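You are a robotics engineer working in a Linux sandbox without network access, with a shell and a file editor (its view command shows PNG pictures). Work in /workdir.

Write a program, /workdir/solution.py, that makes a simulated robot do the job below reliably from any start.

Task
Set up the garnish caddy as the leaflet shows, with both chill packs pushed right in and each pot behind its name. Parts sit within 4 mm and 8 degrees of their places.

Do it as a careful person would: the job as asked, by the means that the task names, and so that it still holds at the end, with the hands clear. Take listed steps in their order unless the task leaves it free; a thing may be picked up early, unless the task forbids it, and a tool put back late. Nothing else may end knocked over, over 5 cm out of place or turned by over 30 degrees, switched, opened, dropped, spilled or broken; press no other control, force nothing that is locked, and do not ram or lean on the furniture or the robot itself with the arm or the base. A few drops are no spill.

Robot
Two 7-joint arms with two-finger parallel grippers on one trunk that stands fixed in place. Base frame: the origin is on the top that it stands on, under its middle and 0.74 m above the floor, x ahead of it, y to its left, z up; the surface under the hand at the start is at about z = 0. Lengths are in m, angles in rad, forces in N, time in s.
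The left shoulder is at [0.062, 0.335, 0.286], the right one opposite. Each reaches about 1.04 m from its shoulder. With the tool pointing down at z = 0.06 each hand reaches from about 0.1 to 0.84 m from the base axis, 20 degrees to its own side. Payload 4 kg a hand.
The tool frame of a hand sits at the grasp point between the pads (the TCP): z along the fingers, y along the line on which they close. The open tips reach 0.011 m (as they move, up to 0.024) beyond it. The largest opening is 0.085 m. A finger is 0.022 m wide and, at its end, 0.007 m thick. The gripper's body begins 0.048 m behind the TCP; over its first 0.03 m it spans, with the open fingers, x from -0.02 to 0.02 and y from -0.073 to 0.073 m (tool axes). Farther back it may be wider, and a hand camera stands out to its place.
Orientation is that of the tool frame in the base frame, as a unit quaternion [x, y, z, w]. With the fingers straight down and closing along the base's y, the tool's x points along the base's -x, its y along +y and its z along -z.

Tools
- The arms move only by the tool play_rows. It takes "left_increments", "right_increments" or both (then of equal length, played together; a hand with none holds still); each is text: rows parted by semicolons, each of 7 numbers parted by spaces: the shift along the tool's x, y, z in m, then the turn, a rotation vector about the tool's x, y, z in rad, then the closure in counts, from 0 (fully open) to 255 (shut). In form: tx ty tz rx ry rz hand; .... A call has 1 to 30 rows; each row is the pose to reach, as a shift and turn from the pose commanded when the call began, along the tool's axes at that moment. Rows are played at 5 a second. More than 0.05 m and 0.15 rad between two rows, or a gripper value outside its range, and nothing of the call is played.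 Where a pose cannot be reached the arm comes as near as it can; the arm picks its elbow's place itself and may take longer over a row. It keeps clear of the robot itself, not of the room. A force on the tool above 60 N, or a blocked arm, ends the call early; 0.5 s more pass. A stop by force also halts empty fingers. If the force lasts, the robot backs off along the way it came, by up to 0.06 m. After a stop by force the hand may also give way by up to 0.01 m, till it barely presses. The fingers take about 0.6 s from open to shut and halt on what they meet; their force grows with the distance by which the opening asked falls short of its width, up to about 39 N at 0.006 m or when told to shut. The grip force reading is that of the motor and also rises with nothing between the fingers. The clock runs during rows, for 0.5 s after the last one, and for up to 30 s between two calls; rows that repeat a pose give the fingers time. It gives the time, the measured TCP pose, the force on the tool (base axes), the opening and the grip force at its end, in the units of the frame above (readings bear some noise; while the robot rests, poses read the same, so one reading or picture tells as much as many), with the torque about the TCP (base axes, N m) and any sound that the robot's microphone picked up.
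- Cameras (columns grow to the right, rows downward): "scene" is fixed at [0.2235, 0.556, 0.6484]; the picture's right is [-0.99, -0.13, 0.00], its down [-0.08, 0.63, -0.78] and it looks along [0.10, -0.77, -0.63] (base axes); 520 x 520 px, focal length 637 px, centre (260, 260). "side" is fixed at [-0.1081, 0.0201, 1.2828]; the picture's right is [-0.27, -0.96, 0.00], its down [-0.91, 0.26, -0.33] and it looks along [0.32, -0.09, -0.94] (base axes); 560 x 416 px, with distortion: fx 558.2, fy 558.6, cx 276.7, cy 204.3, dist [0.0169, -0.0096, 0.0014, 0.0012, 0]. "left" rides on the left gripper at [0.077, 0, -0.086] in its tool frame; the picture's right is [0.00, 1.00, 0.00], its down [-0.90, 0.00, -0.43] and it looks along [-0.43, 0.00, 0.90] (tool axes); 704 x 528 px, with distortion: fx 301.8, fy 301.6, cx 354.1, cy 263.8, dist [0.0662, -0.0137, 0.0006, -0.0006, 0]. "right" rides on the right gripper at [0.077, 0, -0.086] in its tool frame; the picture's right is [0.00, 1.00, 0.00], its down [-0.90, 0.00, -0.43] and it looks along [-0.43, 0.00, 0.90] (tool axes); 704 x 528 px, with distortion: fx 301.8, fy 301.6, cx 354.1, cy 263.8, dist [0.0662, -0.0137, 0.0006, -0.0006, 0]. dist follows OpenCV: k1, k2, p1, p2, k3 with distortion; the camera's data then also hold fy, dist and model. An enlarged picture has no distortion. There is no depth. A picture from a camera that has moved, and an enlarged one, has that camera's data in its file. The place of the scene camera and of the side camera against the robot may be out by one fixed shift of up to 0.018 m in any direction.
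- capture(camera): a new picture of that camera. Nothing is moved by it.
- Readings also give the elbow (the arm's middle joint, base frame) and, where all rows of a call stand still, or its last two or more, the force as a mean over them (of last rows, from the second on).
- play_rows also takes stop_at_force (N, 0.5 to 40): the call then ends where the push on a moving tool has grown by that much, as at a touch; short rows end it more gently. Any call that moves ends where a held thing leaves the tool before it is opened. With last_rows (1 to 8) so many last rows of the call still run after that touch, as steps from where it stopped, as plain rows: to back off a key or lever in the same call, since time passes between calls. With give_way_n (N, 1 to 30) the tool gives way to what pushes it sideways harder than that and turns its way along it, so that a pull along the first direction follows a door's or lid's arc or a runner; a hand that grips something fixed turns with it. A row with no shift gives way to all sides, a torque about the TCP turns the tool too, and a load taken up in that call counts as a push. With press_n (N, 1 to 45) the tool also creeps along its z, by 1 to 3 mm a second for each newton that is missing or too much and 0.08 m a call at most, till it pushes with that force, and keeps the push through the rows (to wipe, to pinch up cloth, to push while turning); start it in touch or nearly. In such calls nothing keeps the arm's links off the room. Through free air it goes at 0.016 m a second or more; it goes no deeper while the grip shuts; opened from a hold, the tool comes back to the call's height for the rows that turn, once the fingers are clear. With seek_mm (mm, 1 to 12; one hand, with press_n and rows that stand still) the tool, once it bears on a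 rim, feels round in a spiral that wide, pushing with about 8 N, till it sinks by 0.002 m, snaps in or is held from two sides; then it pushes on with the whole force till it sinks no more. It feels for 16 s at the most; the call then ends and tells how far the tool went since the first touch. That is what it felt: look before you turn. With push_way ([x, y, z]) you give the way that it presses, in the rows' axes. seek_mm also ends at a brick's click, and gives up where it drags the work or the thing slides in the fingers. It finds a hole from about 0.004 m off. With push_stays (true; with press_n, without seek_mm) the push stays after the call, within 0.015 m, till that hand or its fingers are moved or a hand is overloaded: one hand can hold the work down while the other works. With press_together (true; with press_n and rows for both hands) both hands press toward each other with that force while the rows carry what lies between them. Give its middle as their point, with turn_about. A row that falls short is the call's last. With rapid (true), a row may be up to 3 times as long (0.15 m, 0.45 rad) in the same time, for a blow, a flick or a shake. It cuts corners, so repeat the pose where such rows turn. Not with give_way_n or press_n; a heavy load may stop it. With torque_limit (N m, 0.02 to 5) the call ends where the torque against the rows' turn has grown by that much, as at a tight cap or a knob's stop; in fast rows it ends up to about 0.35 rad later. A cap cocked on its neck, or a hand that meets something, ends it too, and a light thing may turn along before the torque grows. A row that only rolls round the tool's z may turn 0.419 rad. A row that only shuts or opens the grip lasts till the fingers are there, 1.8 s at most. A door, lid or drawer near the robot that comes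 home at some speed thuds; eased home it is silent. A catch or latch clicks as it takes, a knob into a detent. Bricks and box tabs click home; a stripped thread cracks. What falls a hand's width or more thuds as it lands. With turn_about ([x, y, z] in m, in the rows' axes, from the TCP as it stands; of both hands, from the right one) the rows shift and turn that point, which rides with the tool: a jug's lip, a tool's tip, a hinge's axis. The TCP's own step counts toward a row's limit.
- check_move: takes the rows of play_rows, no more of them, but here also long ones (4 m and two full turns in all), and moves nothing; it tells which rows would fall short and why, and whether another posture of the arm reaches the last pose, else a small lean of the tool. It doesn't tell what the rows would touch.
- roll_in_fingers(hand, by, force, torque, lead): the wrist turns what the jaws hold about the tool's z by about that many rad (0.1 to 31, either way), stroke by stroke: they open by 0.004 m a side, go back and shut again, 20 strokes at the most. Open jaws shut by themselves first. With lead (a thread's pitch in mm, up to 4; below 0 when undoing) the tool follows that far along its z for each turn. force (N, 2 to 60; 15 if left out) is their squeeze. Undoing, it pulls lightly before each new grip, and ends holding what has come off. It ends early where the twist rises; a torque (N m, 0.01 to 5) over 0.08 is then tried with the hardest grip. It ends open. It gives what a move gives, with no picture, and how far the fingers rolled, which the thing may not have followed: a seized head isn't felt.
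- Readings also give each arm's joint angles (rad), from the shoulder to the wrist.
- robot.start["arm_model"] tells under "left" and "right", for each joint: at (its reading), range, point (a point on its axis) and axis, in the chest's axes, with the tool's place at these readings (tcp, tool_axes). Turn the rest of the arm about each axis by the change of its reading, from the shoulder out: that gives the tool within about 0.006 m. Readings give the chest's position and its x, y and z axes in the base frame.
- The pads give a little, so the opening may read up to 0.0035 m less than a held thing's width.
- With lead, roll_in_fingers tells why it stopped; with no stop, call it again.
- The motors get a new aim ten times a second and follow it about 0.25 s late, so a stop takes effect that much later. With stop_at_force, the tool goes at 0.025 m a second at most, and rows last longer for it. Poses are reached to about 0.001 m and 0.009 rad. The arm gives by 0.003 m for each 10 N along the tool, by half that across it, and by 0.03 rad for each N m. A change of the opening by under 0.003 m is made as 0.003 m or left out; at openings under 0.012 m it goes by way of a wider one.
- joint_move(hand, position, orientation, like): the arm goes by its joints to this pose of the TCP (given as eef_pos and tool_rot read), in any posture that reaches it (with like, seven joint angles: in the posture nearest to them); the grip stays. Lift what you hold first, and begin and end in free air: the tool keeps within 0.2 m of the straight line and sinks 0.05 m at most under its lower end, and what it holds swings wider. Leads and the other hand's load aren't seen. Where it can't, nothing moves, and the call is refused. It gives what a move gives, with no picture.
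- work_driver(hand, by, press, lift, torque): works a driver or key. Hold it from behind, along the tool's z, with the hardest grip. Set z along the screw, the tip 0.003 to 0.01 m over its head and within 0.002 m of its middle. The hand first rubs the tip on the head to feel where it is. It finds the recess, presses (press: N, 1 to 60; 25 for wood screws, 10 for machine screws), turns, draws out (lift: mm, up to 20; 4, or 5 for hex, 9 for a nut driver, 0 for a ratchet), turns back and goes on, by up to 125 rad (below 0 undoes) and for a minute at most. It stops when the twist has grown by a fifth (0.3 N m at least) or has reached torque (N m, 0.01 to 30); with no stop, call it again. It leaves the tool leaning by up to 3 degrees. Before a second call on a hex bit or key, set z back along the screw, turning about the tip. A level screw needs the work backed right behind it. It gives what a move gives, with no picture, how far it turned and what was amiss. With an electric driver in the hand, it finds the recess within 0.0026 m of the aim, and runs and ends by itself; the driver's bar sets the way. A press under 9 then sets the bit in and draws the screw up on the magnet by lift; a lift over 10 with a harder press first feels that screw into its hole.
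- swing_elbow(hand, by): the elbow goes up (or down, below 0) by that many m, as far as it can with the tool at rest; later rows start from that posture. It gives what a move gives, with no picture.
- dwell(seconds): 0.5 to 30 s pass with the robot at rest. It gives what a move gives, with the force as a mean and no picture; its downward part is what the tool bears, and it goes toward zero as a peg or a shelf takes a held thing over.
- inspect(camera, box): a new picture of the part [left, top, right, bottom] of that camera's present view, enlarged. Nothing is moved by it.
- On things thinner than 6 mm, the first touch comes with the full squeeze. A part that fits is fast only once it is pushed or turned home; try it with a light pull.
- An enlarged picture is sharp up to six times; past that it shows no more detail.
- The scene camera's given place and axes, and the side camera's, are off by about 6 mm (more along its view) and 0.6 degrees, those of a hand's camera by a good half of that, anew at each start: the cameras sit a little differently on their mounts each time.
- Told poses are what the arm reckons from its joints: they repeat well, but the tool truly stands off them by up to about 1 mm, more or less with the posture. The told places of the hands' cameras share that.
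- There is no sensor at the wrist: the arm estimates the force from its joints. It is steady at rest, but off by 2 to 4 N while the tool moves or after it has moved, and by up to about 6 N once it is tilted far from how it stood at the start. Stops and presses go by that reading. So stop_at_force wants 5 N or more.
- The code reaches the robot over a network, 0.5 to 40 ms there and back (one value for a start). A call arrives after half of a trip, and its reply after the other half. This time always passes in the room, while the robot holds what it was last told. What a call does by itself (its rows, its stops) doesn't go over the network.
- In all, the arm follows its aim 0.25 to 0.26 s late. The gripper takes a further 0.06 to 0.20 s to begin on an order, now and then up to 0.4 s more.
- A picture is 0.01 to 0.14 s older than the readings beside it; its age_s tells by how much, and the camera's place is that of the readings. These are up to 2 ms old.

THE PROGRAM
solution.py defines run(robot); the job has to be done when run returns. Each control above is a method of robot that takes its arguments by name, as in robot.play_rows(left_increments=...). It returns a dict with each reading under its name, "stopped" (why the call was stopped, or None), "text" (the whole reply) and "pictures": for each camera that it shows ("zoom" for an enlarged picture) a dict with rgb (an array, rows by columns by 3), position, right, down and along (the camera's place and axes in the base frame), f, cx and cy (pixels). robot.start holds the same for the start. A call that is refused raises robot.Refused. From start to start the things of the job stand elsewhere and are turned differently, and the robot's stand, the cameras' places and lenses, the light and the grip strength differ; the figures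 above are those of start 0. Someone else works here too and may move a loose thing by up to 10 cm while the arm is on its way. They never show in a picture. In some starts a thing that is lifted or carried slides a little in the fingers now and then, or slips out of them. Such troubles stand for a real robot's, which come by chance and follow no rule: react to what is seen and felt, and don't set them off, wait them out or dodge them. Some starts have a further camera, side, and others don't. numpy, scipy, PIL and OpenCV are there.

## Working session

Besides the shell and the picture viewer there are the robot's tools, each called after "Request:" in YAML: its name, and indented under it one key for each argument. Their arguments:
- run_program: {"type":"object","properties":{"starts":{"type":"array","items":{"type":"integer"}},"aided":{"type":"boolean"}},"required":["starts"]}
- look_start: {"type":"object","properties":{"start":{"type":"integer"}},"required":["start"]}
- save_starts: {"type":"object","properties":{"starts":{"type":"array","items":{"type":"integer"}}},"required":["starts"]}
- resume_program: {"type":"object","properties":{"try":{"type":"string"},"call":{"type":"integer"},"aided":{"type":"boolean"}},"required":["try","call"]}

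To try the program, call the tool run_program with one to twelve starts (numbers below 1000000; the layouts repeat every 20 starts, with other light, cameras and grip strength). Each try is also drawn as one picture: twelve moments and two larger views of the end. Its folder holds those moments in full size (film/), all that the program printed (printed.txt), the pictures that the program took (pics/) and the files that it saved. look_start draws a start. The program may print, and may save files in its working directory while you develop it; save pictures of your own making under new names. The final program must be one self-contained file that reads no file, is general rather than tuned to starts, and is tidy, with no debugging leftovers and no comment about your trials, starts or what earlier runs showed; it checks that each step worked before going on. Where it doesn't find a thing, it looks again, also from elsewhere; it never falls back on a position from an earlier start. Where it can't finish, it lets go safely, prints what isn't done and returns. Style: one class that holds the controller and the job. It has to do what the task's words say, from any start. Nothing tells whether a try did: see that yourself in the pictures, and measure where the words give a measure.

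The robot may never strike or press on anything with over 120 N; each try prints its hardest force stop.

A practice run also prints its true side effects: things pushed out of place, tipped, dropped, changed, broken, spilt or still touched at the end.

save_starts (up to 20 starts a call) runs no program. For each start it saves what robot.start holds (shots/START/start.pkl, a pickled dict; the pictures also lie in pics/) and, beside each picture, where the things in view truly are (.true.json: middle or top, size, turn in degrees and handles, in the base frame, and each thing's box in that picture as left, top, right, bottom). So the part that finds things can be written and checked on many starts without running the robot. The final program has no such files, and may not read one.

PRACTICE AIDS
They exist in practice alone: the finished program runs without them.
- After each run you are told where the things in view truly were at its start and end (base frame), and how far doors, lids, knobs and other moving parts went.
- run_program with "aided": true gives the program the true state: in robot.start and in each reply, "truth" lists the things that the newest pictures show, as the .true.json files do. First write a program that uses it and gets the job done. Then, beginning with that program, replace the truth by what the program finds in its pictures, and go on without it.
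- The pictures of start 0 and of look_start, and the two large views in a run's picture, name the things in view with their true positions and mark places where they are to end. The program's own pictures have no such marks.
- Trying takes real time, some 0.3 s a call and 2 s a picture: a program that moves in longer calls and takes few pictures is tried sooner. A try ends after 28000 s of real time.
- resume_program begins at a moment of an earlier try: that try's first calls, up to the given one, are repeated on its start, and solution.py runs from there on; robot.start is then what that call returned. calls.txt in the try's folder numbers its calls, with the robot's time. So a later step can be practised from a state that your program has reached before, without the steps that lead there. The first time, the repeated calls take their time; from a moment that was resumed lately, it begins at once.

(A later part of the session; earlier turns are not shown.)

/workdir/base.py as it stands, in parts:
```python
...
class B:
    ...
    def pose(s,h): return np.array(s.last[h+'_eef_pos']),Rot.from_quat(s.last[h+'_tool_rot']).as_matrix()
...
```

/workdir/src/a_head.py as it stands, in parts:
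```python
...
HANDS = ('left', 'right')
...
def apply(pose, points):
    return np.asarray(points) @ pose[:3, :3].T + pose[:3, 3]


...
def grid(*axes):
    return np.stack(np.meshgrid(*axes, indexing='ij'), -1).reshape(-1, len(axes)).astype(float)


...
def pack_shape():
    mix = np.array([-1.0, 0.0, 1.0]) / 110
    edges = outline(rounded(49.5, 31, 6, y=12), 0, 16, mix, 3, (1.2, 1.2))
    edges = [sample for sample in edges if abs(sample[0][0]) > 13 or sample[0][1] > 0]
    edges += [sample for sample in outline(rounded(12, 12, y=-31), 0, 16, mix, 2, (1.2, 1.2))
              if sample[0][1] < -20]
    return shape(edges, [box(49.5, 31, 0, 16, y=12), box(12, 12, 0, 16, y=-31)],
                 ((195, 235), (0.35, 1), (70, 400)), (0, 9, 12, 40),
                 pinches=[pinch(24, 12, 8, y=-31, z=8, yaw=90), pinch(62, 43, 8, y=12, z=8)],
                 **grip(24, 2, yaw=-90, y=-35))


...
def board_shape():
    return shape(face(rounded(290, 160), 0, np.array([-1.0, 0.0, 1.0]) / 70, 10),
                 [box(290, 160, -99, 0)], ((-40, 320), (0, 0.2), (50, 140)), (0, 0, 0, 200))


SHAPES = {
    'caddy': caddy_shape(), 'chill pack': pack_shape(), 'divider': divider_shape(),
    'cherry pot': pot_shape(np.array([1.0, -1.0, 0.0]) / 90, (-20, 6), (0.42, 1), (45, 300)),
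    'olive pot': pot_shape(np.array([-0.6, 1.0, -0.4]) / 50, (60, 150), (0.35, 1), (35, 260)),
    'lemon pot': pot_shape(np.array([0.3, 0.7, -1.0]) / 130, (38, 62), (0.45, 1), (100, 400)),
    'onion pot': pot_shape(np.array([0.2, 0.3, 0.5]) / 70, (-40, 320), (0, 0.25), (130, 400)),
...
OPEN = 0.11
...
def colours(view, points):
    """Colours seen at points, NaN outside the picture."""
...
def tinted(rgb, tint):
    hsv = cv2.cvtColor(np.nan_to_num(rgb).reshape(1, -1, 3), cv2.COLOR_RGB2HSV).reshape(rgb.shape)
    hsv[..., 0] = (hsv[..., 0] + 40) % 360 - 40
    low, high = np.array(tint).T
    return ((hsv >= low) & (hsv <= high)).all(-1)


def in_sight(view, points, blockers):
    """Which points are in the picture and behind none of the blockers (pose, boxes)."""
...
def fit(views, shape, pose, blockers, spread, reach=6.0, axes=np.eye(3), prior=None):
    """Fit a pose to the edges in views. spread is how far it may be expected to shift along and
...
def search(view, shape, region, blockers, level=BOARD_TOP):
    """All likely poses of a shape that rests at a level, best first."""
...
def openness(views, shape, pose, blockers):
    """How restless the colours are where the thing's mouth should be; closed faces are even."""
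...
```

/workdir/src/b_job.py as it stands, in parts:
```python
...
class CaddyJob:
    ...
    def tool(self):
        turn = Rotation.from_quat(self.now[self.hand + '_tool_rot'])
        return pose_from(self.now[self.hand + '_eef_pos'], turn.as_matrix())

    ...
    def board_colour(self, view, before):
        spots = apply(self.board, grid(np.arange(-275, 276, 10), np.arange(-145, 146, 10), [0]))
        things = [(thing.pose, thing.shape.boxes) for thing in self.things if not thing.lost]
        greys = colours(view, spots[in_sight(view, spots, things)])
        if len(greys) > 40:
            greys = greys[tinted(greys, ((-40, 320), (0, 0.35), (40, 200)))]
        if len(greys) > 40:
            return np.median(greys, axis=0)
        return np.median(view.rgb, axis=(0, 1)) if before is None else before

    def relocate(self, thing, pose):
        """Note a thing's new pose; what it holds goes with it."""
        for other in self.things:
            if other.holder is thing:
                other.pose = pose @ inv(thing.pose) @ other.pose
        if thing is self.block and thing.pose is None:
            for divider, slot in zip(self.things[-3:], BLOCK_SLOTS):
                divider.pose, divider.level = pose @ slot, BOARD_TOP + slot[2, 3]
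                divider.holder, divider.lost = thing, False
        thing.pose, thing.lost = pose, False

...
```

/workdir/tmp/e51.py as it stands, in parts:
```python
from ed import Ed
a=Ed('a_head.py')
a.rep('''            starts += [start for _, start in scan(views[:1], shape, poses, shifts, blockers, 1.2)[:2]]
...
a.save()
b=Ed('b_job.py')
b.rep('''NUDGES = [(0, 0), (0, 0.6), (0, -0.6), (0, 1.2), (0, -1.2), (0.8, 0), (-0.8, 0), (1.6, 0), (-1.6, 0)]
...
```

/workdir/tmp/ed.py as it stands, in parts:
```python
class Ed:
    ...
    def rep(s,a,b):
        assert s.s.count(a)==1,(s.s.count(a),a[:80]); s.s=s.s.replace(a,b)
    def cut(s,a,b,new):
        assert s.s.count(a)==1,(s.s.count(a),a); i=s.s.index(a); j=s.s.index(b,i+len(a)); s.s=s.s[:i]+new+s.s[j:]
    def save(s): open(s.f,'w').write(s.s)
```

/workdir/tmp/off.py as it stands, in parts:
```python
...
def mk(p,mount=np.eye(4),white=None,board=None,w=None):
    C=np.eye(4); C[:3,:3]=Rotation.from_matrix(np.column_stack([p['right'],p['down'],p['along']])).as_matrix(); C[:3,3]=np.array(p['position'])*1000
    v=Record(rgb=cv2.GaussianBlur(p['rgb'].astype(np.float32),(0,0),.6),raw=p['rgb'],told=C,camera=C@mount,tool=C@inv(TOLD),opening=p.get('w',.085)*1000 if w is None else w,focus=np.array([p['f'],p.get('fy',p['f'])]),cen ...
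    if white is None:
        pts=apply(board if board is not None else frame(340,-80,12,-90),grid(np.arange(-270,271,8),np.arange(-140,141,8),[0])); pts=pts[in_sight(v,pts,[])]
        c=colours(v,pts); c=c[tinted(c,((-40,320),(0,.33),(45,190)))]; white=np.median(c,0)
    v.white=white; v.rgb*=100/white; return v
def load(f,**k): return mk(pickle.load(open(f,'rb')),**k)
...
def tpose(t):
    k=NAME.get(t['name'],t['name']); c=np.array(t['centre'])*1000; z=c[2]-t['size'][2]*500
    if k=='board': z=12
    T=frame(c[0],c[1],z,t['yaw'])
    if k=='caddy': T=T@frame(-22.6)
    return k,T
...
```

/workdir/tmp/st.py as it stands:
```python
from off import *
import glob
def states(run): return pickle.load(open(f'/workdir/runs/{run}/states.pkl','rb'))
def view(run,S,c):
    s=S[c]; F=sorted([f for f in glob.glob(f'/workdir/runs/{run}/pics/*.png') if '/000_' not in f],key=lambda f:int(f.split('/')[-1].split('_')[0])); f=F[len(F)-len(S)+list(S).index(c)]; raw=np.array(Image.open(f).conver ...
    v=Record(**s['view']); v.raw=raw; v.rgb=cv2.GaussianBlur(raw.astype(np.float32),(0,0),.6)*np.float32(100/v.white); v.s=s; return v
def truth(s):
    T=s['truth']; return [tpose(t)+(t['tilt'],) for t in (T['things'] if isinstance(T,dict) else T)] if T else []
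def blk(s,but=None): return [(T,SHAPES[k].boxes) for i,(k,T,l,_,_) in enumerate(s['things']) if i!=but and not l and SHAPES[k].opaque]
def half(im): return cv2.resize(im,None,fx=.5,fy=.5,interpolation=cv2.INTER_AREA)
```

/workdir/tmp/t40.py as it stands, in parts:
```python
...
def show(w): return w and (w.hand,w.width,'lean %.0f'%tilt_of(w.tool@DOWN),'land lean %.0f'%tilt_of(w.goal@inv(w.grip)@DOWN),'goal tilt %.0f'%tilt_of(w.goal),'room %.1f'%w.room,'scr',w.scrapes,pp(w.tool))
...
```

Request:
save_starts:
  starts: [320,321,322,323,324,325,326,327,328,329,330,331,332,333,334,335,336,337,338,339]

```text
shots/320: start.pkl, pics/000_scene.true.json, pics/000_right.true.json, pics/000_left.true.json, pics/000_side.true.json
shots/321: start.pkl, pics/000_scene.true.json, pics/000_right.true.json, pics/000_left.true.json, pics/000_side.true.json
shots/322: start.pkl, pics/000_scene.true.json, pics/000_right.true.json, pics/000_left.true.json, pics/000_side.true.json
shots/323: start.pkl, pics/000_scene.true.json, pics/000_right.true.json, pics/000_left.true.json, pics/000_side.true.json
shots/324: start.pkl, pics/000_scene.true.json, pics/000_right.true.json, pics/000_left.true.json, pics/000_side.true.json
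shots/325: start.pkl, pics/000_scene.true.json, pics/000_right.true.json, pics/000_left.true.json, pics/000_side.true.json
shots/326: start.pkl, pics/000_scene.true.json, pics/000_right.true.json, pics/000_left.true.json, pics/000_side.true.json
shots/327: start.pkl, pics/000_scene.true.json, pics/000_right.true.json, pics/000_left.true.json, pics/000_side.true.json
shots/328: start.pkl, pics/000_scene.true.json, pics/000_right.true.json, pics/000_left.true.json, pics/000_side.true.json
shots/329: start.pkl, pics/000_scene.true.json, pics/000_right.true.json, pics/000_left.true.json, pics/000_side.true.json
shots/330: start.pkl, pics/000_scene.true.json, pics/000_right.true.json, pics/000_left.true.json, pics/000_side.true.json
shots/331: start.pkl, pics/000_scene.true.json, pics/000_right.true.json, pics/000_left.true.json, pics/000_side.true.json
shots/332: start.pkl, pics/000_scene.true.json, pics/000_right.true.json, pics/000_left.true.json, pics/000_side.true.json
shots/333: start.pkl, pics/000_scene.true.json, pics/000_right.true.json, pics/000_left.true.json, pics/000_side.true.json
shots/334: start.pkl, pics/000_scene.true.json, pics/000_right.true.json, pics/000_left.true.json, pics/000_side.true.json
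shots/335: start.pkl, pics/000_scene.true.json, pics/000_right.true.json, pics/000_left.true.json, pics/000_side.true.json
shots/336: start.pkl, pics/000_scene.true.json, pics/000_right.true.json, pics/000_left.true.json, pics/000_side.true.json
shots/337: start.pkl, pics/000_scene.true.json, pics/000_right.true.json, pics/000_left.true.json, pics/000_side.true.json
shots/338: start.pkl, pics/000_scene.true.json, pics/000_right.true.json, pics/000_left.true.json, pics/000_side.true.json
shots/339: start.pkl, pics/000_scene.true.json, pics/000_right.true.json, pics/000_left.true.json, pics/000_side.true.json
```

Request:
save_starts:
  starts: [340,341,342,343,344,345,346,347,348,349,350,351,352,353,354,355,356,357,358,359]

```text
shots/340: start.pkl, pics/000_scene.true.json, pics/000_right.true.json, pics/000_left.true.json, pics/000_side.true.json
shots/341: start.pkl, pics/000_scene.true.json, pics/000_right.true.json, pics/000_left.true.json, pics/000_side.true.json
shots/342: start.pkl, pics/000_scene.true.json, pics/000_right.true.json, pics/000_left.true.json, pics/000_side.true.json
shots/343: start.pkl, pics/000_scene.true.json, pics/000_right.true.json, pics/000_left.true.json, pics/000_side.true.json
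shots/344: start.pkl, pics/000_scene.true.json, pics/000_right.true.json, pics/000_left.true.json, pics/000_side.true.json
shots/345: start.pkl, pics/000_scene.true.json, pics/000_right.true.json, pics/000_left.true.json, pics/000_side.true.json
shots/346: start.pkl, pics/000_scene.true.json, pics/000_right.true.json, pics/000_left.true.json, pics/000_side.true.json
shots/347: start.pkl, pics/000_scene.true.json, pics/000_right.true.json, pics/000_left.true.json, pics/000_side.true.json
shots/348: start.pkl, pics/000_scene.true.json, pics/000_right.true.json, pics/000_left.true.json, pics/000_side.true.json
shots/349: start.pkl, pics/000_scene.true.json, pics/000_right.true.json, pics/000_left.true.json, pics/000_side.true.json
shots/350: start.pkl, pics/000_scene.true.json, pics/000_right.true.json, pics/000_left.true.json, pics/000_side.true.json
shots/351: start.pkl, pics/000_scene.true.json, pics/000_right.true.json, pics/000_left.true.json, pics/000_side.true.json
shots/352: start.pkl, pics/000_scene.true.json, pics/000_right.true.json, pics/000_left.true.json, pics/000_side.true.json
shots/353: start.pkl, pics/000_scene.true.json, pics/000_right.true.json, pics/000_left.true.json, pics/000_side.true.json
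shots/354: start.pkl, pics/000_scene.true.json, pics/000_right.true.json, pics/000_left.true.json, pics/000_side.true.json
shots/355: start.pkl, pics/000_scene.true.json, pics/000_right.true.json, pics/000_left.true.json, pics/000_side.true.json
shots/356: start.pkl, pics/000_scene.true.json, pics/000_right.true.json, pics/000_left.true.json, pics/000_side.true.json
shots/357: start.pkl, pics/000_scene.true.json, pics/000_right.true.json, pics/000_left.true.json, pics/000_side.true.json
shots/358: start.pkl, pics/000_scene.true.json, pics/000_right.true.json, pics/000_left.true.json, pics/000_side.true.json
shots/359: start.pkl, pics/000_scene.true.json, pics/000_right.true.json, pics/000_left.true.json, pics/000_side.true.json
```

Request:
save_starts:
  starts: [360,361,362,363,364,365,366,367,368,369,370,371,372,373,374,375,376,377,378,379]

```text
shots/360: start.pkl, pics/000_scene.true.json, pics/000_right.true.json, pics/000_left.true.json, pics/000_side.true.json
shots/361: start.pkl, pics/000_scene.true.json, pics/000_right.true.json, pics/000_left.true.json, pics/000_side.true.json
shots/362: start.pkl, pics/000_scene.true.json, pics/000_right.true.json, pics/000_left.true.json, pics/000_side.true.json
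shots/363: start.pkl, pics/000_scene.true.json, pics/000_right.true.json, pics/000_left.true.json, pics/000_side.true.json
shots/364: start.pkl, pics/000_scene.true.json, pics/000_right.true.json, pics/000_left.true.json, pics/000_side.true.json
shots/365: start.pkl, pics/000_scene.true.json, pics/000_right.true.json, pics/000_left.true.json, pics/000_side.true.json
shots/366: start.pkl, pics/000_scene.true.json, pics/000_right.true.json, pics/000_left.true.json, pics/000_side.true.json
shots/367: start.pkl, pics/000_scene.true.json, pics/000_right.true.json, pics/000_left.true.json, pics/000_side.true.json
shots/368: start.pkl, pics/000_scene.true.json, pics/000_right.true.json, pics/000_left.true.json, pics/000_side.true.json
shots/369: start.pkl, pics/000_scene.true.json, pics/000_right.true.json, pics/000_left.true.json, pics/000_side.true.json
shots/370: start.pkl, pics/000_scene.true.json, pics/000_right.true.json, pics/000_left.true.json, pics/000_side.true.json
shots/371: start.pkl, pics/000_scene.true.json, pics/000_right.true.json, pics/000_left.true.json, pics/000_side.true.json
shots/372: start.pkl, pics/000_scene.true.json, pics/000_right.true.json, pics/000_left.true.json, pics/000_side.true.json
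shots/373: start.pkl, pics/000_scene.true.json, pics/000_right.true.json, pics/000_left.true.json, pics/000_side.true.json
shots/374: start.pkl, pics/000_scene.true.json, pics/000_right.true.json, pics/000_left.true.json, pics/000_side.true.json
shots/375: start.pkl, pics/000_scene.true.json, pics/000_right.true.json, pics/000_left.true.json, pics/000_side.true.json
shots/376: start.pkl, pics/000_scene.true.json, pics/000_right.true.json, pics/000_left.true.json, pics/000_side.true.json
shots/377: start.pkl, pics/000_scene.true.json, pics/000_right.true.json, pics/000_left.true.json, pics/000_side.true.json
shots/378: start.pkl, pics/000_scene.true.json, pics/000_right.true.json, pics/000_left.true.json, pics/000_side.true.json
shots/379: start.pkl, pics/000_scene.true.json, pics/000_right.true.json, pics/000_left.true.json, pics/000_side.true.json
```

Request:
save_starts:
  starts: [380,381,382,383,384,385,386,387,388,389,390,391,392,393,394,395,396,397,398,399]

```text
shots/380: start.pkl, pics/000_scene.true.json, pics/000_right.true.json, pics/000_left.true.json, pics/000_side.true.json
shots/381: start.pkl, pics/000_scene.true.json, pics/000_right.true.json, pics/000_left.true.json, pics/000_side.true.json
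shots/382: start.pkl, pics/000_scene.true.json, pics/000_right.true.json, pics/000_left.true.json, pics/000_side.true.json
shots/383: start.pkl, pics/000_scene.true.json, pics/000_right.true.json, pics/000_left.true.json, pics/000_side.true.json
shots/384: start.pkl, pics/000_scene.true.json, pics/000_right.true.json, pics/000_left.true.json, pics/000_side.true.json
shots/385: start.pkl, pics/000_scene.true.json, pics/000_right.true.json, pics/000_left.true.json, pics/000_side.true.json
shots/386: start.pkl, pics/000_scene.true.json, pics/000_right.true.json, pics/000_left.true.json, pics/000_side.true.json
shots/387: start.pkl, pics/000_scene.true.json, pics/000_right.true.json, pics/000_left.true.json, pics/000_side.true.json
shots/388: start.pkl, pics/000_scene.true.json, pics/000_right.true.json, pics/000_left.true.json, pics/000_side.true.json
shots/389: start.pkl, pics/000_scene.true.json, pics/000_right.true.json, pics/000_left.true.json, pics/000_side.true.json
shots/390: start.pkl, pics/000_scene.true.json, pics/000_right.true.json, pics/000_left.true.json, pics/000_side.true.json
shots/391: start.pkl, pics/000_scene.true.json, pics/000_right.true.json, pics/000_left.true.json, pics/000_side.true.json
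shots/392: start.pkl, pics/000_scene.true.json, pics/000_right.true.json, pics/000_left.true.json, pics/000_side.true.json
shots/393: start.pkl, pics/000_scene.true.json, pics/000_right.true.json, pics/000_left.true.json, pics/000_side.true.json
shots/394: start.pkl, pics/000_scene.true.json, pics/000_right.true.json, pics/000_left.true.json, pics/000_side.true.json
shots/395: start.pkl, pics/000_scene.true.json, pics/000_right.true.json, pics/000_left.true.json, pics/000_side.true.json
shots/396: start.pkl, pics/000_scene.true.json, pics/000_right.true.json, pics/000_left.true.json, pics/000_side.true.json
shots/397: start.pkl, pics/000_scene.true.json, pics/000_right.true.json, pics/000_left.true.json, pics/000_side.true.json
shots/398: start.pkl, pics/000_scene.true.json, pics/000_right.true.json, pics/000_left.true.json, pics/000_side.true.json
shots/399: start.pkl, pics/000_scene.true.json, pics/000_right.true.json, pics/000_left.true.json, pics/000_side.true.json
```

Request:
save_starts:
  starts: [400,401,402,403,404,405,406,407,408,409,410,411,412,413,414,415,416,417,418,419]

```text
shots/400: start.pkl, pics/000_scene.true.json, pics/000_right.true.json, pics/000_left.true.json, pics/000_side.true.json
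shots/401: start.pkl, pics/000_scene.true.json, pics/000_right.true.json, pics/000_left.true.json, pics/000_side.true.json
shots/402: start.pkl, pics/000_scene.true.json, pics/000_right.true.json, pics/000_left.true.json, pics/000_side.true.json
shots/403: start.pkl, pics/000_scene.true.json, pics/000_right.true.json, pics/000_left.true.json, pics/000_side.true.json
shots/404: start.pkl, pics/000_scene.true.json, pics/000_right.true.json, pics/000_left.true.json, pics/000_side.true.json
shots/405: start.pkl, pics/000_scene.true.json, pics/000_right.true.json, pics/000_left.true.json, pics/000_side.true.json
shots/406: start.pkl, pics/000_scene.true.json, pics/000_right.true.json, pics/000_left.true.json, pics/000_side.true.json
shots/407: start.pkl, pics/000_scene.true.json, pics/000_right.true.json, pics/000_left.true.json, pics/000_side.true.json
shots/408: start.pkl, pics/000_scene.true.json, pics/000_right.true.json, pics/000_left.true.json, pics/000_side.true.json
shots/409: start.pkl, pics/000_scene.true.json, pics/000_right.true.json, pics/000_left.true.json, pics/000_side.true.json
shots/410: start.pkl, pics/000_scene.true.json, pics/000_right.true.json, pics/000_left.true.json, pics/000_side.true.json
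shots/411: start.pkl, pics/000_scene.true.json, pics/000_right.true.json, pics/000_left.true.json, pics/000_side.true.json
shots/412: start.pkl, pics/000_scene.true.json, pics/000_right.true.json, pics/000_left.true.json, pics/000_side.true.json
shots/413: start.pkl, pics/000_scene.true.json, pics/000_right.true.json, pics/000_left.true.json, pics/000_side.true.json
shots/414: start.pkl, pics/000_scene.true.json, pics/000_right.true.json, pics/000_left.true.json, pics/000_side.true.json
shots/415: start.pkl, pics/000_scene.true.json, pics/000_right.true.json, pics/000_left.true.json, pics/000_side.true.json
shots/416: start.pkl, pics/000_scene.true.json, pics/000_right.true.json, pics/000_left.true.json, pics/000_side.true.json
shots/417: start.pkl, pics/000_scene.true.json, pics/000_right.true.json, pics/000_left.true.json, pics/000_side.true.json
shots/418: start.pkl, pics/000_scene.true.json, pics/000_right.true.json, pics/000_left.true.json, pics/000_side.true.json
shots/419: start.pkl, pics/000_scene.true.json, pics/000_right.true.json, pics/000_left.true.json, pics/000_side.true.json
```

Request:
save_starts:
  starts: [420,421,422,423,424,425,426,427,428,429,430,431,432,433,434,435,436,437,438,439]

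```text
shots/420: start.pkl, pics/000_scene.true.json, pics/000_right.true.json, pics/000_left.true.json, pics/000_side.true.json
shots/421: start.pkl, pics/000_scene.true.json, pics/000_right.true.json, pics/000_left.true.json, pics/000_side.true.json
shots/422: start.pkl, pics/000_scene.true.json, pics/000_right.true.json, pics/000_left.true.json, pics/000_side.true.json
shots/423: start.pkl, pics/000_scene.true.json, pics/000_right.true.json, pics/000_left.true.json, pics/000_side.true.json
shots/424: start.pkl, pics/000_scene.true.json, pics/000_right.true.json, pics/000_left.true.json, pics/000_side.true.json
shots/425: start.pkl, pics/000_scene.true.json, pics/000_right.true.json, pics/000_left.true.json, pics/000_side.true.json
shots/426: start.pkl, pics/000_scene.true.json, pics/000_right.true.json, pics/000_left.true.json, pics/000_side.true.json
shots/427: start.pkl, pics/000_scene.true.json, pics/000_right.true.json, pics/000_left.true.json, pics/000_side.true.json
shots/428: start.pkl, pics/000_scene.true.json, pics/000_right.true.json, pics/000_left.true.json, pics/000_side.true.json
shots/429: start.pkl, pics/000_scene.true.json, pics/000_right.true.json, pics/000_left.true.json, pics/000_side.true.json
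shots/430: start.pkl, pics/000_scene.true.json, pics/000_right.true.json, pics/000_left.true.json, pics/000_side.true.json
shots/431: start.pkl, pics/000_scene.true.json, pics/000_right.true.json, pics/000_left.true.json, pics/000_side.true.json
shots/432: start.pkl, pics/000_scene.true.json, pics/000_right.true.json, pics/000_left.true.json, pics/000_side.true.json
shots/433: start.pkl, pics/000_scene.true.json, pics/000_right.true.json, pics/000_left.true.json, pics/000_side.true.json
shots/434: start.pkl, pics/000_scene.true.json, pics/000_right.true.json, pics/000_left.true.json, pics/000_side.true.json
shots/435: start.pkl, pics/000_scene.true.json, pics/000_right.true.json, pics/000_left.true.json, pics/000_side.true.json
shots/436: start.pkl, pics/000_scene.true.json, pics/000_right.true.json, pics/000_left.true.json, pics/000_side.true.json
shots/437: start.pkl, pics/000_scene.true.json, pics/000_right.true.json, pics/000_left.true.json, pics/000_side.true.json
shots/438: start.pkl, pics/000_scene.true.json, pics/000_right.true.json, pics/000_left.true.json, pics/000_side.true.json
shots/439: start.pkl, pics/000_scene.true.json, pics/000_right.true.json, pics/000_left.true.json, pics/000_side.true.json
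```

Request:
save_starts:
  starts: [440,441,442,443,444,445,446,447,448,449,450,451,452,453,454,455,456,457,458,459]

```text
shots/440: start.pkl, pics/000_scene.true.json, pics/000_right.true.json, pics/000_left.true.json, pics/000_side.true.json
shots/441: start.pkl, pics/000_scene.true.json, pics/000_right.true.json, pics/000_left.true.json, pics/000_side.true.json
shots/442: start.pkl, pics/000_scene.true.json, pics/000_right.true.json, pics/000_left.true.json, pics/000_side.true.json
shots/443: start.pkl, pics/000_scene.true.json, pics/000_right.true.json, pics/000_left.true.json, pics/000_side.true.json
shots/444: start.pkl, pics/000_scene.true.json, pics/000_right.true.json, pics/000_left.true.json, pics/000_side.true.json
shots/445: start.pkl, pics/000_scene.true.json, pics/000_right.true.json, pics/000_left.true.json, pics/000_side.true.json
shots/446: start.pkl, pics/000_scene.true.json, pics/000_right.true.json, pics/000_left.true.json, pics/000_side.true.json
shots/447: start.pkl, pics/000_scene.true.json, pics/000_right.true.json, pics/000_left.true.json, pics/000_side.true.json
shots/448: start.pkl, pics/000_scene.true.json, pics/000_right.true.json, pics/000_left.true.json, pics/000_side.true.json
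shots/449: start.pkl, pics/000_scene.true.json, pics/000_right.true.json, pics/000_left.true.json, pics/000_side.true.json
shots/450: start.pkl, pics/000_scene.true.json, pics/000_right.true.json, pics/000_left.true.json, pics/000_side.true.json
shots/451: start.pkl, pics/000_scene.true.json, pics/000_right.true.json, pics/000_left.true.json, pics/000_side.true.json
shots/452: start.pkl, pics/000_scene.true.json, pics/000_right.true.json, pics/000_left.true.json, pics/000_side.true.json
shots/453: start.pkl, pics/000_scene.true.json, pics/000_right.true.json, pics/000_left.true.json, pics/000_side.true.json
shots/454: start.pkl, pics/000_scene.true.json, pics/000_right.true.json, pics/000_left.true.json, pics/000_side.true.json
shots/455: start.pkl, pics/000_scene.true.json, pics/000_right.true.json, pics/000_left.true.json, pics/000_side.true.json
shots/456: start.pkl, pics/000_scene.true.json, pics/000_right.true.json, pics/000_left.true.json, pics/000_side.true.json
shots/457: start.pkl, pics/000_scene.true.json, pics/000_right.true.json, pics/000_left.true.json, pics/000_side.true.json
shots/458: start.pkl, pics/000_scene.true.json, pics/000_right.true.json, pics/000_left.true.json, pics/000_side.true.json
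shots/459: start.pkl, pics/000_scene.true.json, pics/000_right.true.json, pics/000_left.true.json, pics/000_side.true.json
```

```bash
cd /workdir/tmp && cat > t53.py <<'E'
from off import *
import glob,warnings; warnings.simplefilter('ignore')
def things(n):
    T={}
    for f in sorted(glob.glob(f'/workdir/shots/{n}/pics/*.true.json')):
        d=json.load(open(f))
        for t in (d['things'] if isinstance(d,dict) else d): T[(t['name'],tuple(t['centre']))]=t
    return [tpose(t) for t in T.values()]
def start_view(n,h,T=None):
    st=pickle.load(open(f'/workdir/shots/{n}/start.pkl','rb')); T=T or things(n); board=[P for k,P in T if k=='board'][0]
    v=mk(st['pictures'][h],white=np.ones(3)*100.)
    spots=apply(board,grid(np.arange(-275,276,10),np.arange(-145,146,10),[0])); B=[(P,SHAPES[k].boxes) for k,P in T if k in SHAPES and k!='board']
    g=colours(v,spots[in_sight(v,spots,B)]); v.n=len(g); v.white=np.median(g,0); v.rgb*=100/v.white; return v
if __name__=='__main__':
    R=[]
    for n in sorted(int(d.split('/')[-1]) for d in glob.glob('/workdir/shots/*')):
        T=things(n)
        for h in HANDS:
            v=start_view(n,h,T); g=v.raw.astype(np.float32).mean(-1); hp=g-cv2.GaussianBlur(g,(0,0),1.5)
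            noise=np.median(np.abs(hp[150:350])); sharp=np.percentile(np.abs(g-cv2.GaussianBlur(g,(0,0),.8)),99.7)/np.percentile(np.abs(g-cv2.GaussianBlur(g,(0,0),4)),99.7)
            R.append((n,h,v.white,noise,sharp,v.n,(v.raw>=253).any(-1).mean()))
    pickle.dump(R,open('light.pkl','wb'))
    for name,key in [('bright',lambda r:r[2].mean()),('b/r',lambda r:r[2][2]/r[2][0]),('g',lambda r:2*r[2][1]/(r[2][0]+r[2][2])),('noise/white',lambda r:r[3]/r[2].mean()*100),('sharp',lambda r:r[4]),('clip',lambda r:r[6])]:
        Q=sorted(R,key=key); print(name,np.percentile([key(r) for r in R],[1,5,50,95,99]).round(2)); print('  lo',[(r[0],r[1][0],round(float(key(r)),2)) for r in Q[:6]]); print('  hi',[(r[0],r[1][0],round(float(key(r)),2)) for r in Q[-9:]])
E
python3 t53.py
```

```text
bright [ 60.32  66.61  84.78 107.13 122.89]
  lo [(379, 'r', 51.01), (356, 'r', 57.35), (456, 'r', 58.81), (300, 'r', 59.97), (374, 'r', 60.56), (302, 'l', 60.59)]
  hi [(405, 'l', 117.11), (382, 'r', 117.4), (0, 'l', 118.23), (386, 'r', 118.4), (370, 'r', 122.71), (6, 'l', 123.15), (438, 'r', 123.64), (370, 'l', 124.71), (404, 'r', 128.82)]
b/r [0.98 1.02 1.13 1.25 1.36]
  lo [(300, 'l', 0.92), (411, 'l', 0.96), (380, 'l', 0.96), (374, 'l', 0.98), (334, 'l', 0.98), (368, 'l', 0.99)]
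  hi [(312, 'r', 1.28), (370, 'r', 1.29), (443, 'r', 1.29), (396, 'r', 1.3), (332, 'l', 1.35), (350, 'r', 1.37), (316, 'r', 1.38), (407, 'l', 1.39), (323, 'r', 1.54)]
g [0.95 0.96 0.98 1.01 1.02]
  lo [(389, 'l', 0.94), (381, 'l', 0.95), (300, 'l', 0.95), (447, 'l', 0.95), (15, 'l', 0.95), (343, 'r', 0.95)]
  hi [(440, 'l', 1.01), (319, 'r', 1.01), (412, 'l', 1.01), (308, 'l', 1.02), (398, 'r', 1.02), (405, 'l', 1.02), (315, 'l', 1.02), (350, 'r', 1.02), (455, 'l', 1.02)]
noise/white [0.75 0.85 1.34 2.19 2.58]
  lo [(397, 'r', 0.62), (13, 'r', 0.67), (330, 'r', 0.74), (396, 'r', 0.74), (429, 'r', 0.76), (417, 'r', 0.78)]
  hi [(378, 'r', 2.49), (314, 'l', 2.51), (358, 'r', 2.54), (339, 'r', 2.55), (431, 'l', 2.56), (364, 'r', 2.61), (300, 'r', 2.74), (416, 'l', 2.75), (379, 'r', 3.11)]
sharp [0.15 0.17 0.25 0.41 0.44]
  lo [(402, 'l', 0.14), (437, 'l', 0.15), (435, 'l', 0.15), (407, 'l', 0.15), (401, 'l', 0.15), (382, 'l', 0.15)]
  hi [(383, 'r', 0.43), (364, 'r', 0.43), (395, 'r', 0.43), (402, 'r', 0.44), (449, 'r', 0.44), (407, 'r', 0.44), (11, 'r', 0.45), (327, 'r', 0.48), (454, 'r', 0.5)]
clip [0.   0.   0.   0.07 0.1 ]
  lo [(2, 'l', 0.0), (2, 'r', 0.0), (3, 'l', 0.0), (4, 'l', 0.0), (6, 'r', 0.0), (8, 'r', 0.0)]
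  hi [(432, 'r', 0.08), (330, 'r', 0.08), (351, 'r', 0.09), (396, 'r', 0.09), (364, 'r', 0.1), (316, 'r', 0.11), (386, 'r', 0.11), (438, 'r', 0.12), (404, 'r', 0.18)]
```

Request:
save_starts:
  starts: [210,111,106]

```text
shots/210: start.pkl, pics/000_scene.true.json, pics/000_right.true.json, pics/000_left.true.json, pics/000_side.true.json
shots/111: start.pkl, pics/000_scene.true.json, pics/000_right.true.json, pics/000_left.true.json, pics/000_side.true.json
shots/106: start.pkl, pics/000_scene.true.json, pics/000_right.true.json, pics/000_left.true.json, pics/000_side.true.json
```

```bash
cd /workdir/tmp && cat > t54.py <<'E'
from t53 import *
ims=[]
for n,h in [(210,'left'),(111,'right'),(106,'left'),(404,'right'),(370,'left'),(379,'right'),(323,'right'),(407,'left'),(300,'left'),(300,'right'),(416,'left'),(350,'right')]:
    v=start_view(n,h); print(n,h,v.white.round(),v.n); im=cv2.resize(v.raw,None,fx=.5,fy=.5,interpolation=cv2.INTER_AREA); cv2.putText(im,f'{n}{h[0]}',(4,18),0,.6,(255,0,255),2); ims.append(im)
show(ims,4)
E
python3 t54.py; cat ../shots/404/pics/000_right.json 2>/dev/null | head -c 600
```

```text
210 left [134. 142. 155.] 230
111 right [108. 115. 128.] 671
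106 left [55. 56. 57.] 230
404 right [127. 126. 134.] 543
370 left [112. 123. 139.] 706
379 right [46. 51. 57.] 810
323 right [ 74.  95. 115.] 717
407 left [53. 62. 73.] 464
300 left [86. 78. 79.] 493
300 right [56. 59. 65.] 852
416 left [57. 60. 66.] 731
350 right [ 80.  97. 109.] 724
{"position": [0.343, -0.1878, 0.4196], "right": [0.0006, 1.0, 0.0002], "down": [0.9025, -0.0006, 0.4306], "along": [0.4306, -0.0001, -0.9025], "f": 301.8, "cx": 354.1, "cy": 263.8, "fy": 301.6, "dist": [0.0662, -0.0137, 0.0006, -0.0006, 0], "model": "radial", "age_s": 0.023}
```

View /workdir/tmp/m.png

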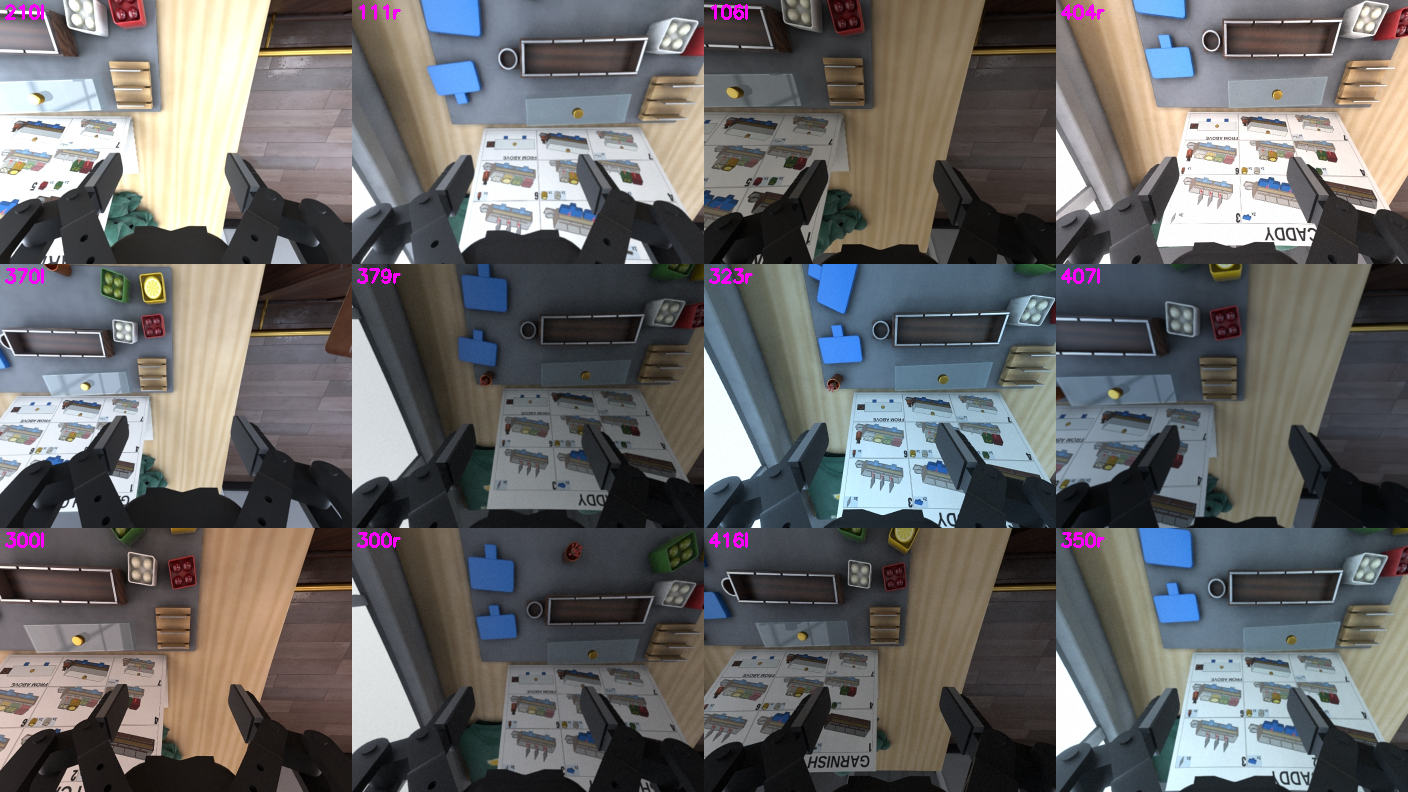

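```bash
cd /workdir/tmp && cat > t55.py <<'E'
"""survey detection under re-exposure"""
from st import *
import collections,warnings; warnings.simplefilter('ignore')
rng=np.random.default_rng(0)
LEVELS={'dark':(40,44,50),'blue':(74,95,118),'norm':(92,98,106),'b150':(141,152,167),'b165':(158,171,189),'warm':(165,152,150),'blueb':(112,145,180)}
def expose(v,w):
    w=np.float32(w); raw=v.raw.astype(np.float32)*(w/v.white)
    if w[1]<60: raw+=rng.normal(0,2.2,raw.shape)
    u=Record(**vars(v)); u.raw=np.clip(raw,0,255).round().astype(np.uint8); u.white=w; u.rgb=cv2.GaussianBlur(u.raw.astype(np.float32),(0,0),.6)*np.float32(100/w); return u
def survey_views(run):
    S=states(run); L=open(f'/workdir/runs/{run}/log.txt').read().split('\n'); c0=int([l for l in L if '> survey' in l][0][1:].split()[0]); c=min(k for k in S if k>c0); return S,c
if __name__=='__main__':
    M=collections.defaultdict(list); F=collections.defaultdict(list)
    for run in sys.argv[1:]:
        S,c=survey_views(run); v=view(run,S,c); T=truth(S[c]); B=blk(S[c])
        for name,w in LEVELS.items():
            u=expose(v,w)
            for k in ['block','cherry pot','olive pot','lemon pot','onion pot','chill pack','pick cup','hood']:
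                sh=SHAPES[k]; R=search(u,sh,(S[c]['board'],(300,170)),B); P=[p for kk,p,_ in T if kk==k]
                for p in P: M[k,name].append(max([r.merit for r in R if norm((apply(r.pose,sh.middle)-p[:3,3])[:2])<5]+[0]))
                F[k,name].append(max([r.merit for r in R if all(norm((apply(r.pose,sh.middle)-p[:3,3])[:2])>=5 for p in P)]+[0]))
    print(' '*11,*[f'{n:>16}' for n in LEVELS])
    for k in dict.fromkeys(k for k,_ in M): print(f'{k:11}',*[f'  {np.median(M[k,n]):.2f} {min(M[k,n]):.2f} f{max(F[k,n]):.2f}'[1:] for n in LEVELS])
E
(python3 t55.py 018_start208 018_start209 018_start216 018_start219 > o1.txt &); python3 t55.py 018_start220 018_start222 018_start224 018_start226; sleep 5; cat o1.txt
```

```text
                        dark             blue             norm             b150             b165             warm            blueb
block        0.86 0.81 f0.28  0.85 0.83 f0.27  0.85 0.83 f0.27  0.86 0.83 f0.27  0.85 0.83 f0.26  0.86 0.85 f0.22  0.84 0.83 f0.34
cherry pot   0.88 0.86 f0.10  0.88 0.84 f0.05  0.85 0.84 f0.05  0.87 0.83 f0.05  0.85 0.83 f0.07  0.88 0.85 f0.07  0.88 0.84 f0.07
olive pot    0.97 0.95 f0.00  0.99 0.95 f0.00  0.99 0.95 f0.00  0.99 0.98 f0.00  1.00 0.98 f0.00  0.99 0.98 f0.54  0.99 0.98 f0.00
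lemon pot    0.97 0.93 f0.00  0.98 0.95 f0.00  0.98 0.95 f0.00  0.98 0.94 f0.00  0.97 0.94 f0.00  0.97 0.95 f0.10  0.98 0.95 f0.00
onion pot    0.96 0.87 f0.27  0.96 0.88 f0.30  0.96 0.88 f0.30  0.96 0.89 f0.30  0.96 0.92 f0.22  0.96 0.91 f0.30  0.96 0.90 f0.30
chill pack   0.95 0.88 f0.00  0.98 0.96 f0.00  0.98 0.95 f0.00  0.00 0.00 f0.28  0.00 0.00 f0.24  0.99 0.00 f0.20  0.00 0.00 f0.24
pick cup     0.86 0.79 f0.37  0.81 0.78 f0.37  0.81 0.78 f0.37  0.81 0.78 f0.37  0.81 0.78 f0.37  0.81 0.78 f0.36  0.81 0.78 f0.37
hood         0.79 0.76 f0.48  0.80 0.75 f0.41  0.80 0.75 f0.41  0.80 0.75 f0.46  0.73 0.68 f0.37  0.80 0.75 f0.42  0.80 0.76 f0.41
                        dark             blue             norm             b150             b165             warm            blueb
block        0.79 0.76 f0.32  0.85 0.82 f0.28  0.85 0.82 f0.28  0.85 0.84 f0.28  0.83 0.81 f0.30  0.83 0.81 f0.45  0.85 0.83 f0.33
cherry pot   0.84 0.81 f0.06  0.83 0.79 f0.06  0.84 0.78 f0.06  0.84 0.79 f0.06  0.82 0.78 f0.06  0.84 0.81 f0.06  0.83 0.79 f0.06
olive pot    0.94 0.91 f0.00  1.00 0.98 f0.00  1.00 0.98 f0.00  1.00 0.98 f0.00  1.00 0.98 f0.00  1.00 0.98 f0.54  1.00 0.98 f0.00
lemon pot    0.91 0.86 f0.00  0.90 0.81 f0.00  0.91 0.81 f0.00  0.91 0.80 f0.00  0.92 0.79 f0.00  0.92 0.78 f0.00  0.90 0.80 f0.00
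onion pot    0.90 0.88 f0.27  0.90 0.86 f0.30  0.89 0.86 f0.31  0.90 0.88 f0.24  0.92 0.88 f0.24  0.90 0.88 f0.25  0.91 0.89 f0.25
chill pack   0.96 0.87 f0.00  0.97 0.94 f0.00  0.97 0.94 f0.00  0.13 0.10 f0.23  0.00 0.00 f0.22  0.98 0.96 f0.00  0.00 0.00 f0.24
pick cup     0.78 0.69 f0.39  0.78 0.67 f0.37  0.78 0.68 f0.38  0.77 0.63 f0.36  0.75 0.67 f0.39  0.78 0.70 f0.41  0.78 0.67 f0.39
hood         0.77 0.76 f0.48  0.77 0.74 f0.31  0.76 0.74 f0.31  0.77 0.74 f0.37  0.77 0.74 f0.40  0.77 0.74 f0.34  0.77 0.74 f0.33
```

```bash
cd /workdir/tmp && cat > e52.py <<'E'
from ed import Ed
a=Ed('a_head.py')
a.rep("    mix = np.array([-1.0, 0.0, 1.0]) / 110\n","    mix = np.array([-1.0, 0.3, 0.7]) / 95\n")
a.rep("((195, 235), (0.35, 1), (70, 400))","((145, 240), (0.24, 1), (70, 400))")
a.rep("((-40, 320), (0, 0.2), (50, 140)), (0, 0, 0, 200))","((-40, 320), (0, 0.25), (35, 280)), (0, 0, 0, 200))")
a.save()
b=Ed('b_job.py')
b.cut('''        if len(greys) > 40:
            greys = greys[tinted''','''    def relocate''','''        if before is None:
            before = np.median(greys if len(greys) > 40 else view.rgb.reshape(-1, 3), axis=0)
        if len(greys) > 40:
            greys = greys[tinted(greys * 100 / before, SHAPES['board'].tint)]
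        return np.median(greys, axis=0) if len(greys) > 40 else before

''')
b.save()
E
python3 e52.py; cat > t56.py <<'E'
"""tracking supports under re-exposure"""
from t55 import *
M=collections.defaultdict(list)
for run in sys.argv[1:]:
    S=states(run)
    for c in [c for c in S if c>23][::2]:
        s=S[c]; v=view(run,S,c); U={n:expose(v,w) for n,w in LEVELS.items()}; cad=s['things'][0][1]
        for i,(k,T,lost,lev,ask) in enumerate(s['things']):
            if lost or ask or T is None: continue
            held=s['held'] and s['held'][0]==i; sh=SHAPES[k]; near=norm(apply(T,sh.middle)[:2]-v.tool[:2,3])<25
            if not (held or near or k=='caddy' and c%3==0): continue
            low=near and v.tool[2,3]<100; look=(sh.in_hand or sh) if held or low else sh
            state='held' if held else 'low' if low else 'seated' if (lev>17.5 or lev<11) and k!='caddy' else 'loose'
            B=blk(s,i); sp=np.array([1,1,1,.5,.5,1]); ref=fit([v],look,T,B,sp,2)
            if ref.support<.5: continue
            for n,u in U.items():
                f=fit([u],look,T,B,sp,2); M[k,state,n].append((f.support,norm(f.pose[:3,3]-ref.pose[:3,3]),openness([u],sh,ref.pose,B) if sh.mouth and not held and not low else 1))
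print(' '*20,*[f'{n:>14}' for n in LEVELS])
for k,st in sorted({(k,s) for k,s,_ in M}):
    print(f'{k:11}{st:7}{len(M[k,st,"norm"]):3}',*[f'{np.median((a:=np.array(M[k,st,n]))[:,0])*100:4.0f}{a[:,0].min()*100:4.0f} {a[:,1].max():.1f}'+('  ' if a[:,2].min()>=OPEN else 'o'+str(min(9,(a[:,2]<OPEN).sum()))) for n in LEVELS])
E
(python3 t55.py 018_start220 018_start222 018_start224 018_start226 | grep -E 'dark|pack' > o1.txt &); python3 t56.py 018_start209 018_start216 018_start219 018_start222; cat o1.txt
```

```text
                               dark           blue           norm           b150           b165           warm          blueb
block      loose    5   98  83 0.1     98  82 0.0     98  82 0.0     98  82 0.9     97  82 1.7     95  82 1.9     98  82 0.0  
block      low      6  100  98 0.0    100  98 0.0    100  98 0.0    100  98 0.8    100  82 1.2     98  78 1.4    100  98 0.1  
caddy      loose   88   90  56 0.4     89  56 0.6     90  56 0.2     87  51 1.9     86  49 1.9     88  52 1.6     86  50 1.9  
cherry pot held     4  100  99 0.1    100  99 0.0    100  99 0.1    100  99 0.1    100 100 0.3    100 100 0.5    100  99 0.0  
cherry pot loose    3   97  90 0.2    100  92 0.0    100  92 0.0    100  92 0.0    100  93 0.1    100  92 0.2    100  93 0.0  
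cherry pot low      9   96  92 0.2     98  87 0.0     98  86 0.0     98  85 0.2     98  85 0.2     98  85 0.2     98  86 0.2  
cherry pot seated   4   94  88 0.1     94  86 0.0     94  86 0.0     94  88 0.5     94  87 1.6     95  87 1.6     94  86 0.3  
chill pack held    16   91  89 0.1     91  87 0.0     91  88 0.0     91  86 0.4     91  87 0.6     91  87 0.2     91  88 0.5  
chill pack seated  12   94  62 0.2     93  62 0.0     93  62 0.0     94  62 0.2     94  62 0.5     94  62 0.1     94  62 0.4  
divider    held    12  100  96 0.2    100  91 0.0    100  91 0.0    100  91 0.0    100  91 0.1    100  91 0.1    100  91 0.0  
divider    loose   10  100  91 0.0    100  91 0.1    100  91 0.0    100  91 0.3     98  91 0.3    100  91 0.2    100  91 0.3  
divider    low     26  100  96 0.1    100  91 0.2    100  91 0.2    100  91 0.4    100  74 0.5    100  91 0.4    100  91 0.3  
divider    seated  20   98  55 0.3     98  59 0.0     98  58 0.0     96  59 0.1     93  59 0.2     96  59 0.1     95  59 0.1  
hood       held     4   82  75 0.3     82  71 0.0     80  72 0.1     77  59 0.4     71  64 1.8     78  67 0.3     79  67 0.3  
hood       loose    3   98  98 0.2     98  98 0.0     98  98 0.0     99  99 0.2     99  98 0.4     99  98 0.1     99  98 0.1  
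hood       low      9   87  84 0.2     90  80 0.0     90  82 0.0     85  70 1.9     73  66 1.7     86  70 1.9     84  71 1.9  
hood       seated   4   87  85 0.1     87  83 0.1     87  84 0.0     84  81 1.5     81  76 1.5     83  82 1.4     86  81 1.4  
lemon pot  held     4  100  97 0.1    100  96 0.0    100  95 0.0    100  95 0.2    100  95 0.6    100  95 0.4    100  94 0.0  
lemon pot  loose    3  100  99 0.1    100 100 0.0    100 100 0.0    100  99 0.2     98  84 0.4    100  98 0.3    100 100 0.1  
lemon pot  low      5   91  77 0.0     91  74 0.0     90  73 0.0     94  83 0.0     94  88 0.1     94  88 0.1     92  74 0.0  
lemon pot  seated   4   91  89 0.1     90  89 0.0     90  89 0.0     93  90 0.3     91  89 0.9     93  90 0.5     91  90 0.2  
olive pot  held     4   99  97 0.1    100  99 0.0    100  99 0.0    100  99 0.1     99  99 0.2    100  99 0.1    100  99 0.1  
olive pot  loose    5   91  88 0.3     94  85 0.0     90  86 0.0     91  85 0.0     89  83 0.2     91  81 0.3     91  89 0.0  
olive pot  low      7   87  80 0.3     80  69 0.0     77  69 0.0     80  70 0.2     80  71 0.1     69  55 0.3     79  70 0.1  
olive pot  seated   6   94  88 0.3     90  80 0.1     90  82 0.0     90  82 0.2     89  82 0.3     89  82 0.2     90  82 0.1  
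onion pot  held     4   96  90 0.0     97  90 0.0     97  91 0.0     98  91 0.3     97  90 0.4     98  91 0.2     98  91 0.2  
onion pot  loose    3  100 100 0.0    100 100 0.0    100 100 0.0    100 100 0.4    100 100 0.6    100 100 0.3    100 100 0.3  
onion pot  low      7  100  95 0.0    100  94 0.0    100  94 0.0    100  96 0.1    100  96 0.2    100  96 0.1    100  96 0.1  
onion pot  seated   6   89  82 0.0     89  82 0.0     89  82 0.0     67  52 0.4o1   60  43 1.5o2   71  55 0.4o1   70  57 0.4  
pick cup   held     4   70  67 0.2     65  56 0.0     65  56 0.0     65  56 0.0     65  56 0.1     67  57 0.1     65  56 0.0  
pick cup   loose    3   83  79 0.1     76  74 0.0     76  74 0.0     77  74 0.0     76  75 0.1     75  72 0.2     77  75 0.0  
pick cup   low     11   73  64 0.2     72  57 0.0     72  57 0.0     71  57 0.1     71  57 0.3     69  57 0.3     71  57 0.0  
pick cup   seated   4   82  80 0.1     81  79 0.0     81  79 0.0     81  79 0.2     81  79 0.2     82  79 0.2     80  80 0.1  
                        dark             blue             norm             b150             b165             warm            blueb
chill pack   0.95 0.87 f0.00  0.98 0.94 f0.00  0.98 0.95 f0.00  0.98 0.96 f0.00  0.98 0.87 f0.00  0.99 0.97 f0.00  0.98 0.97 f0.00
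```

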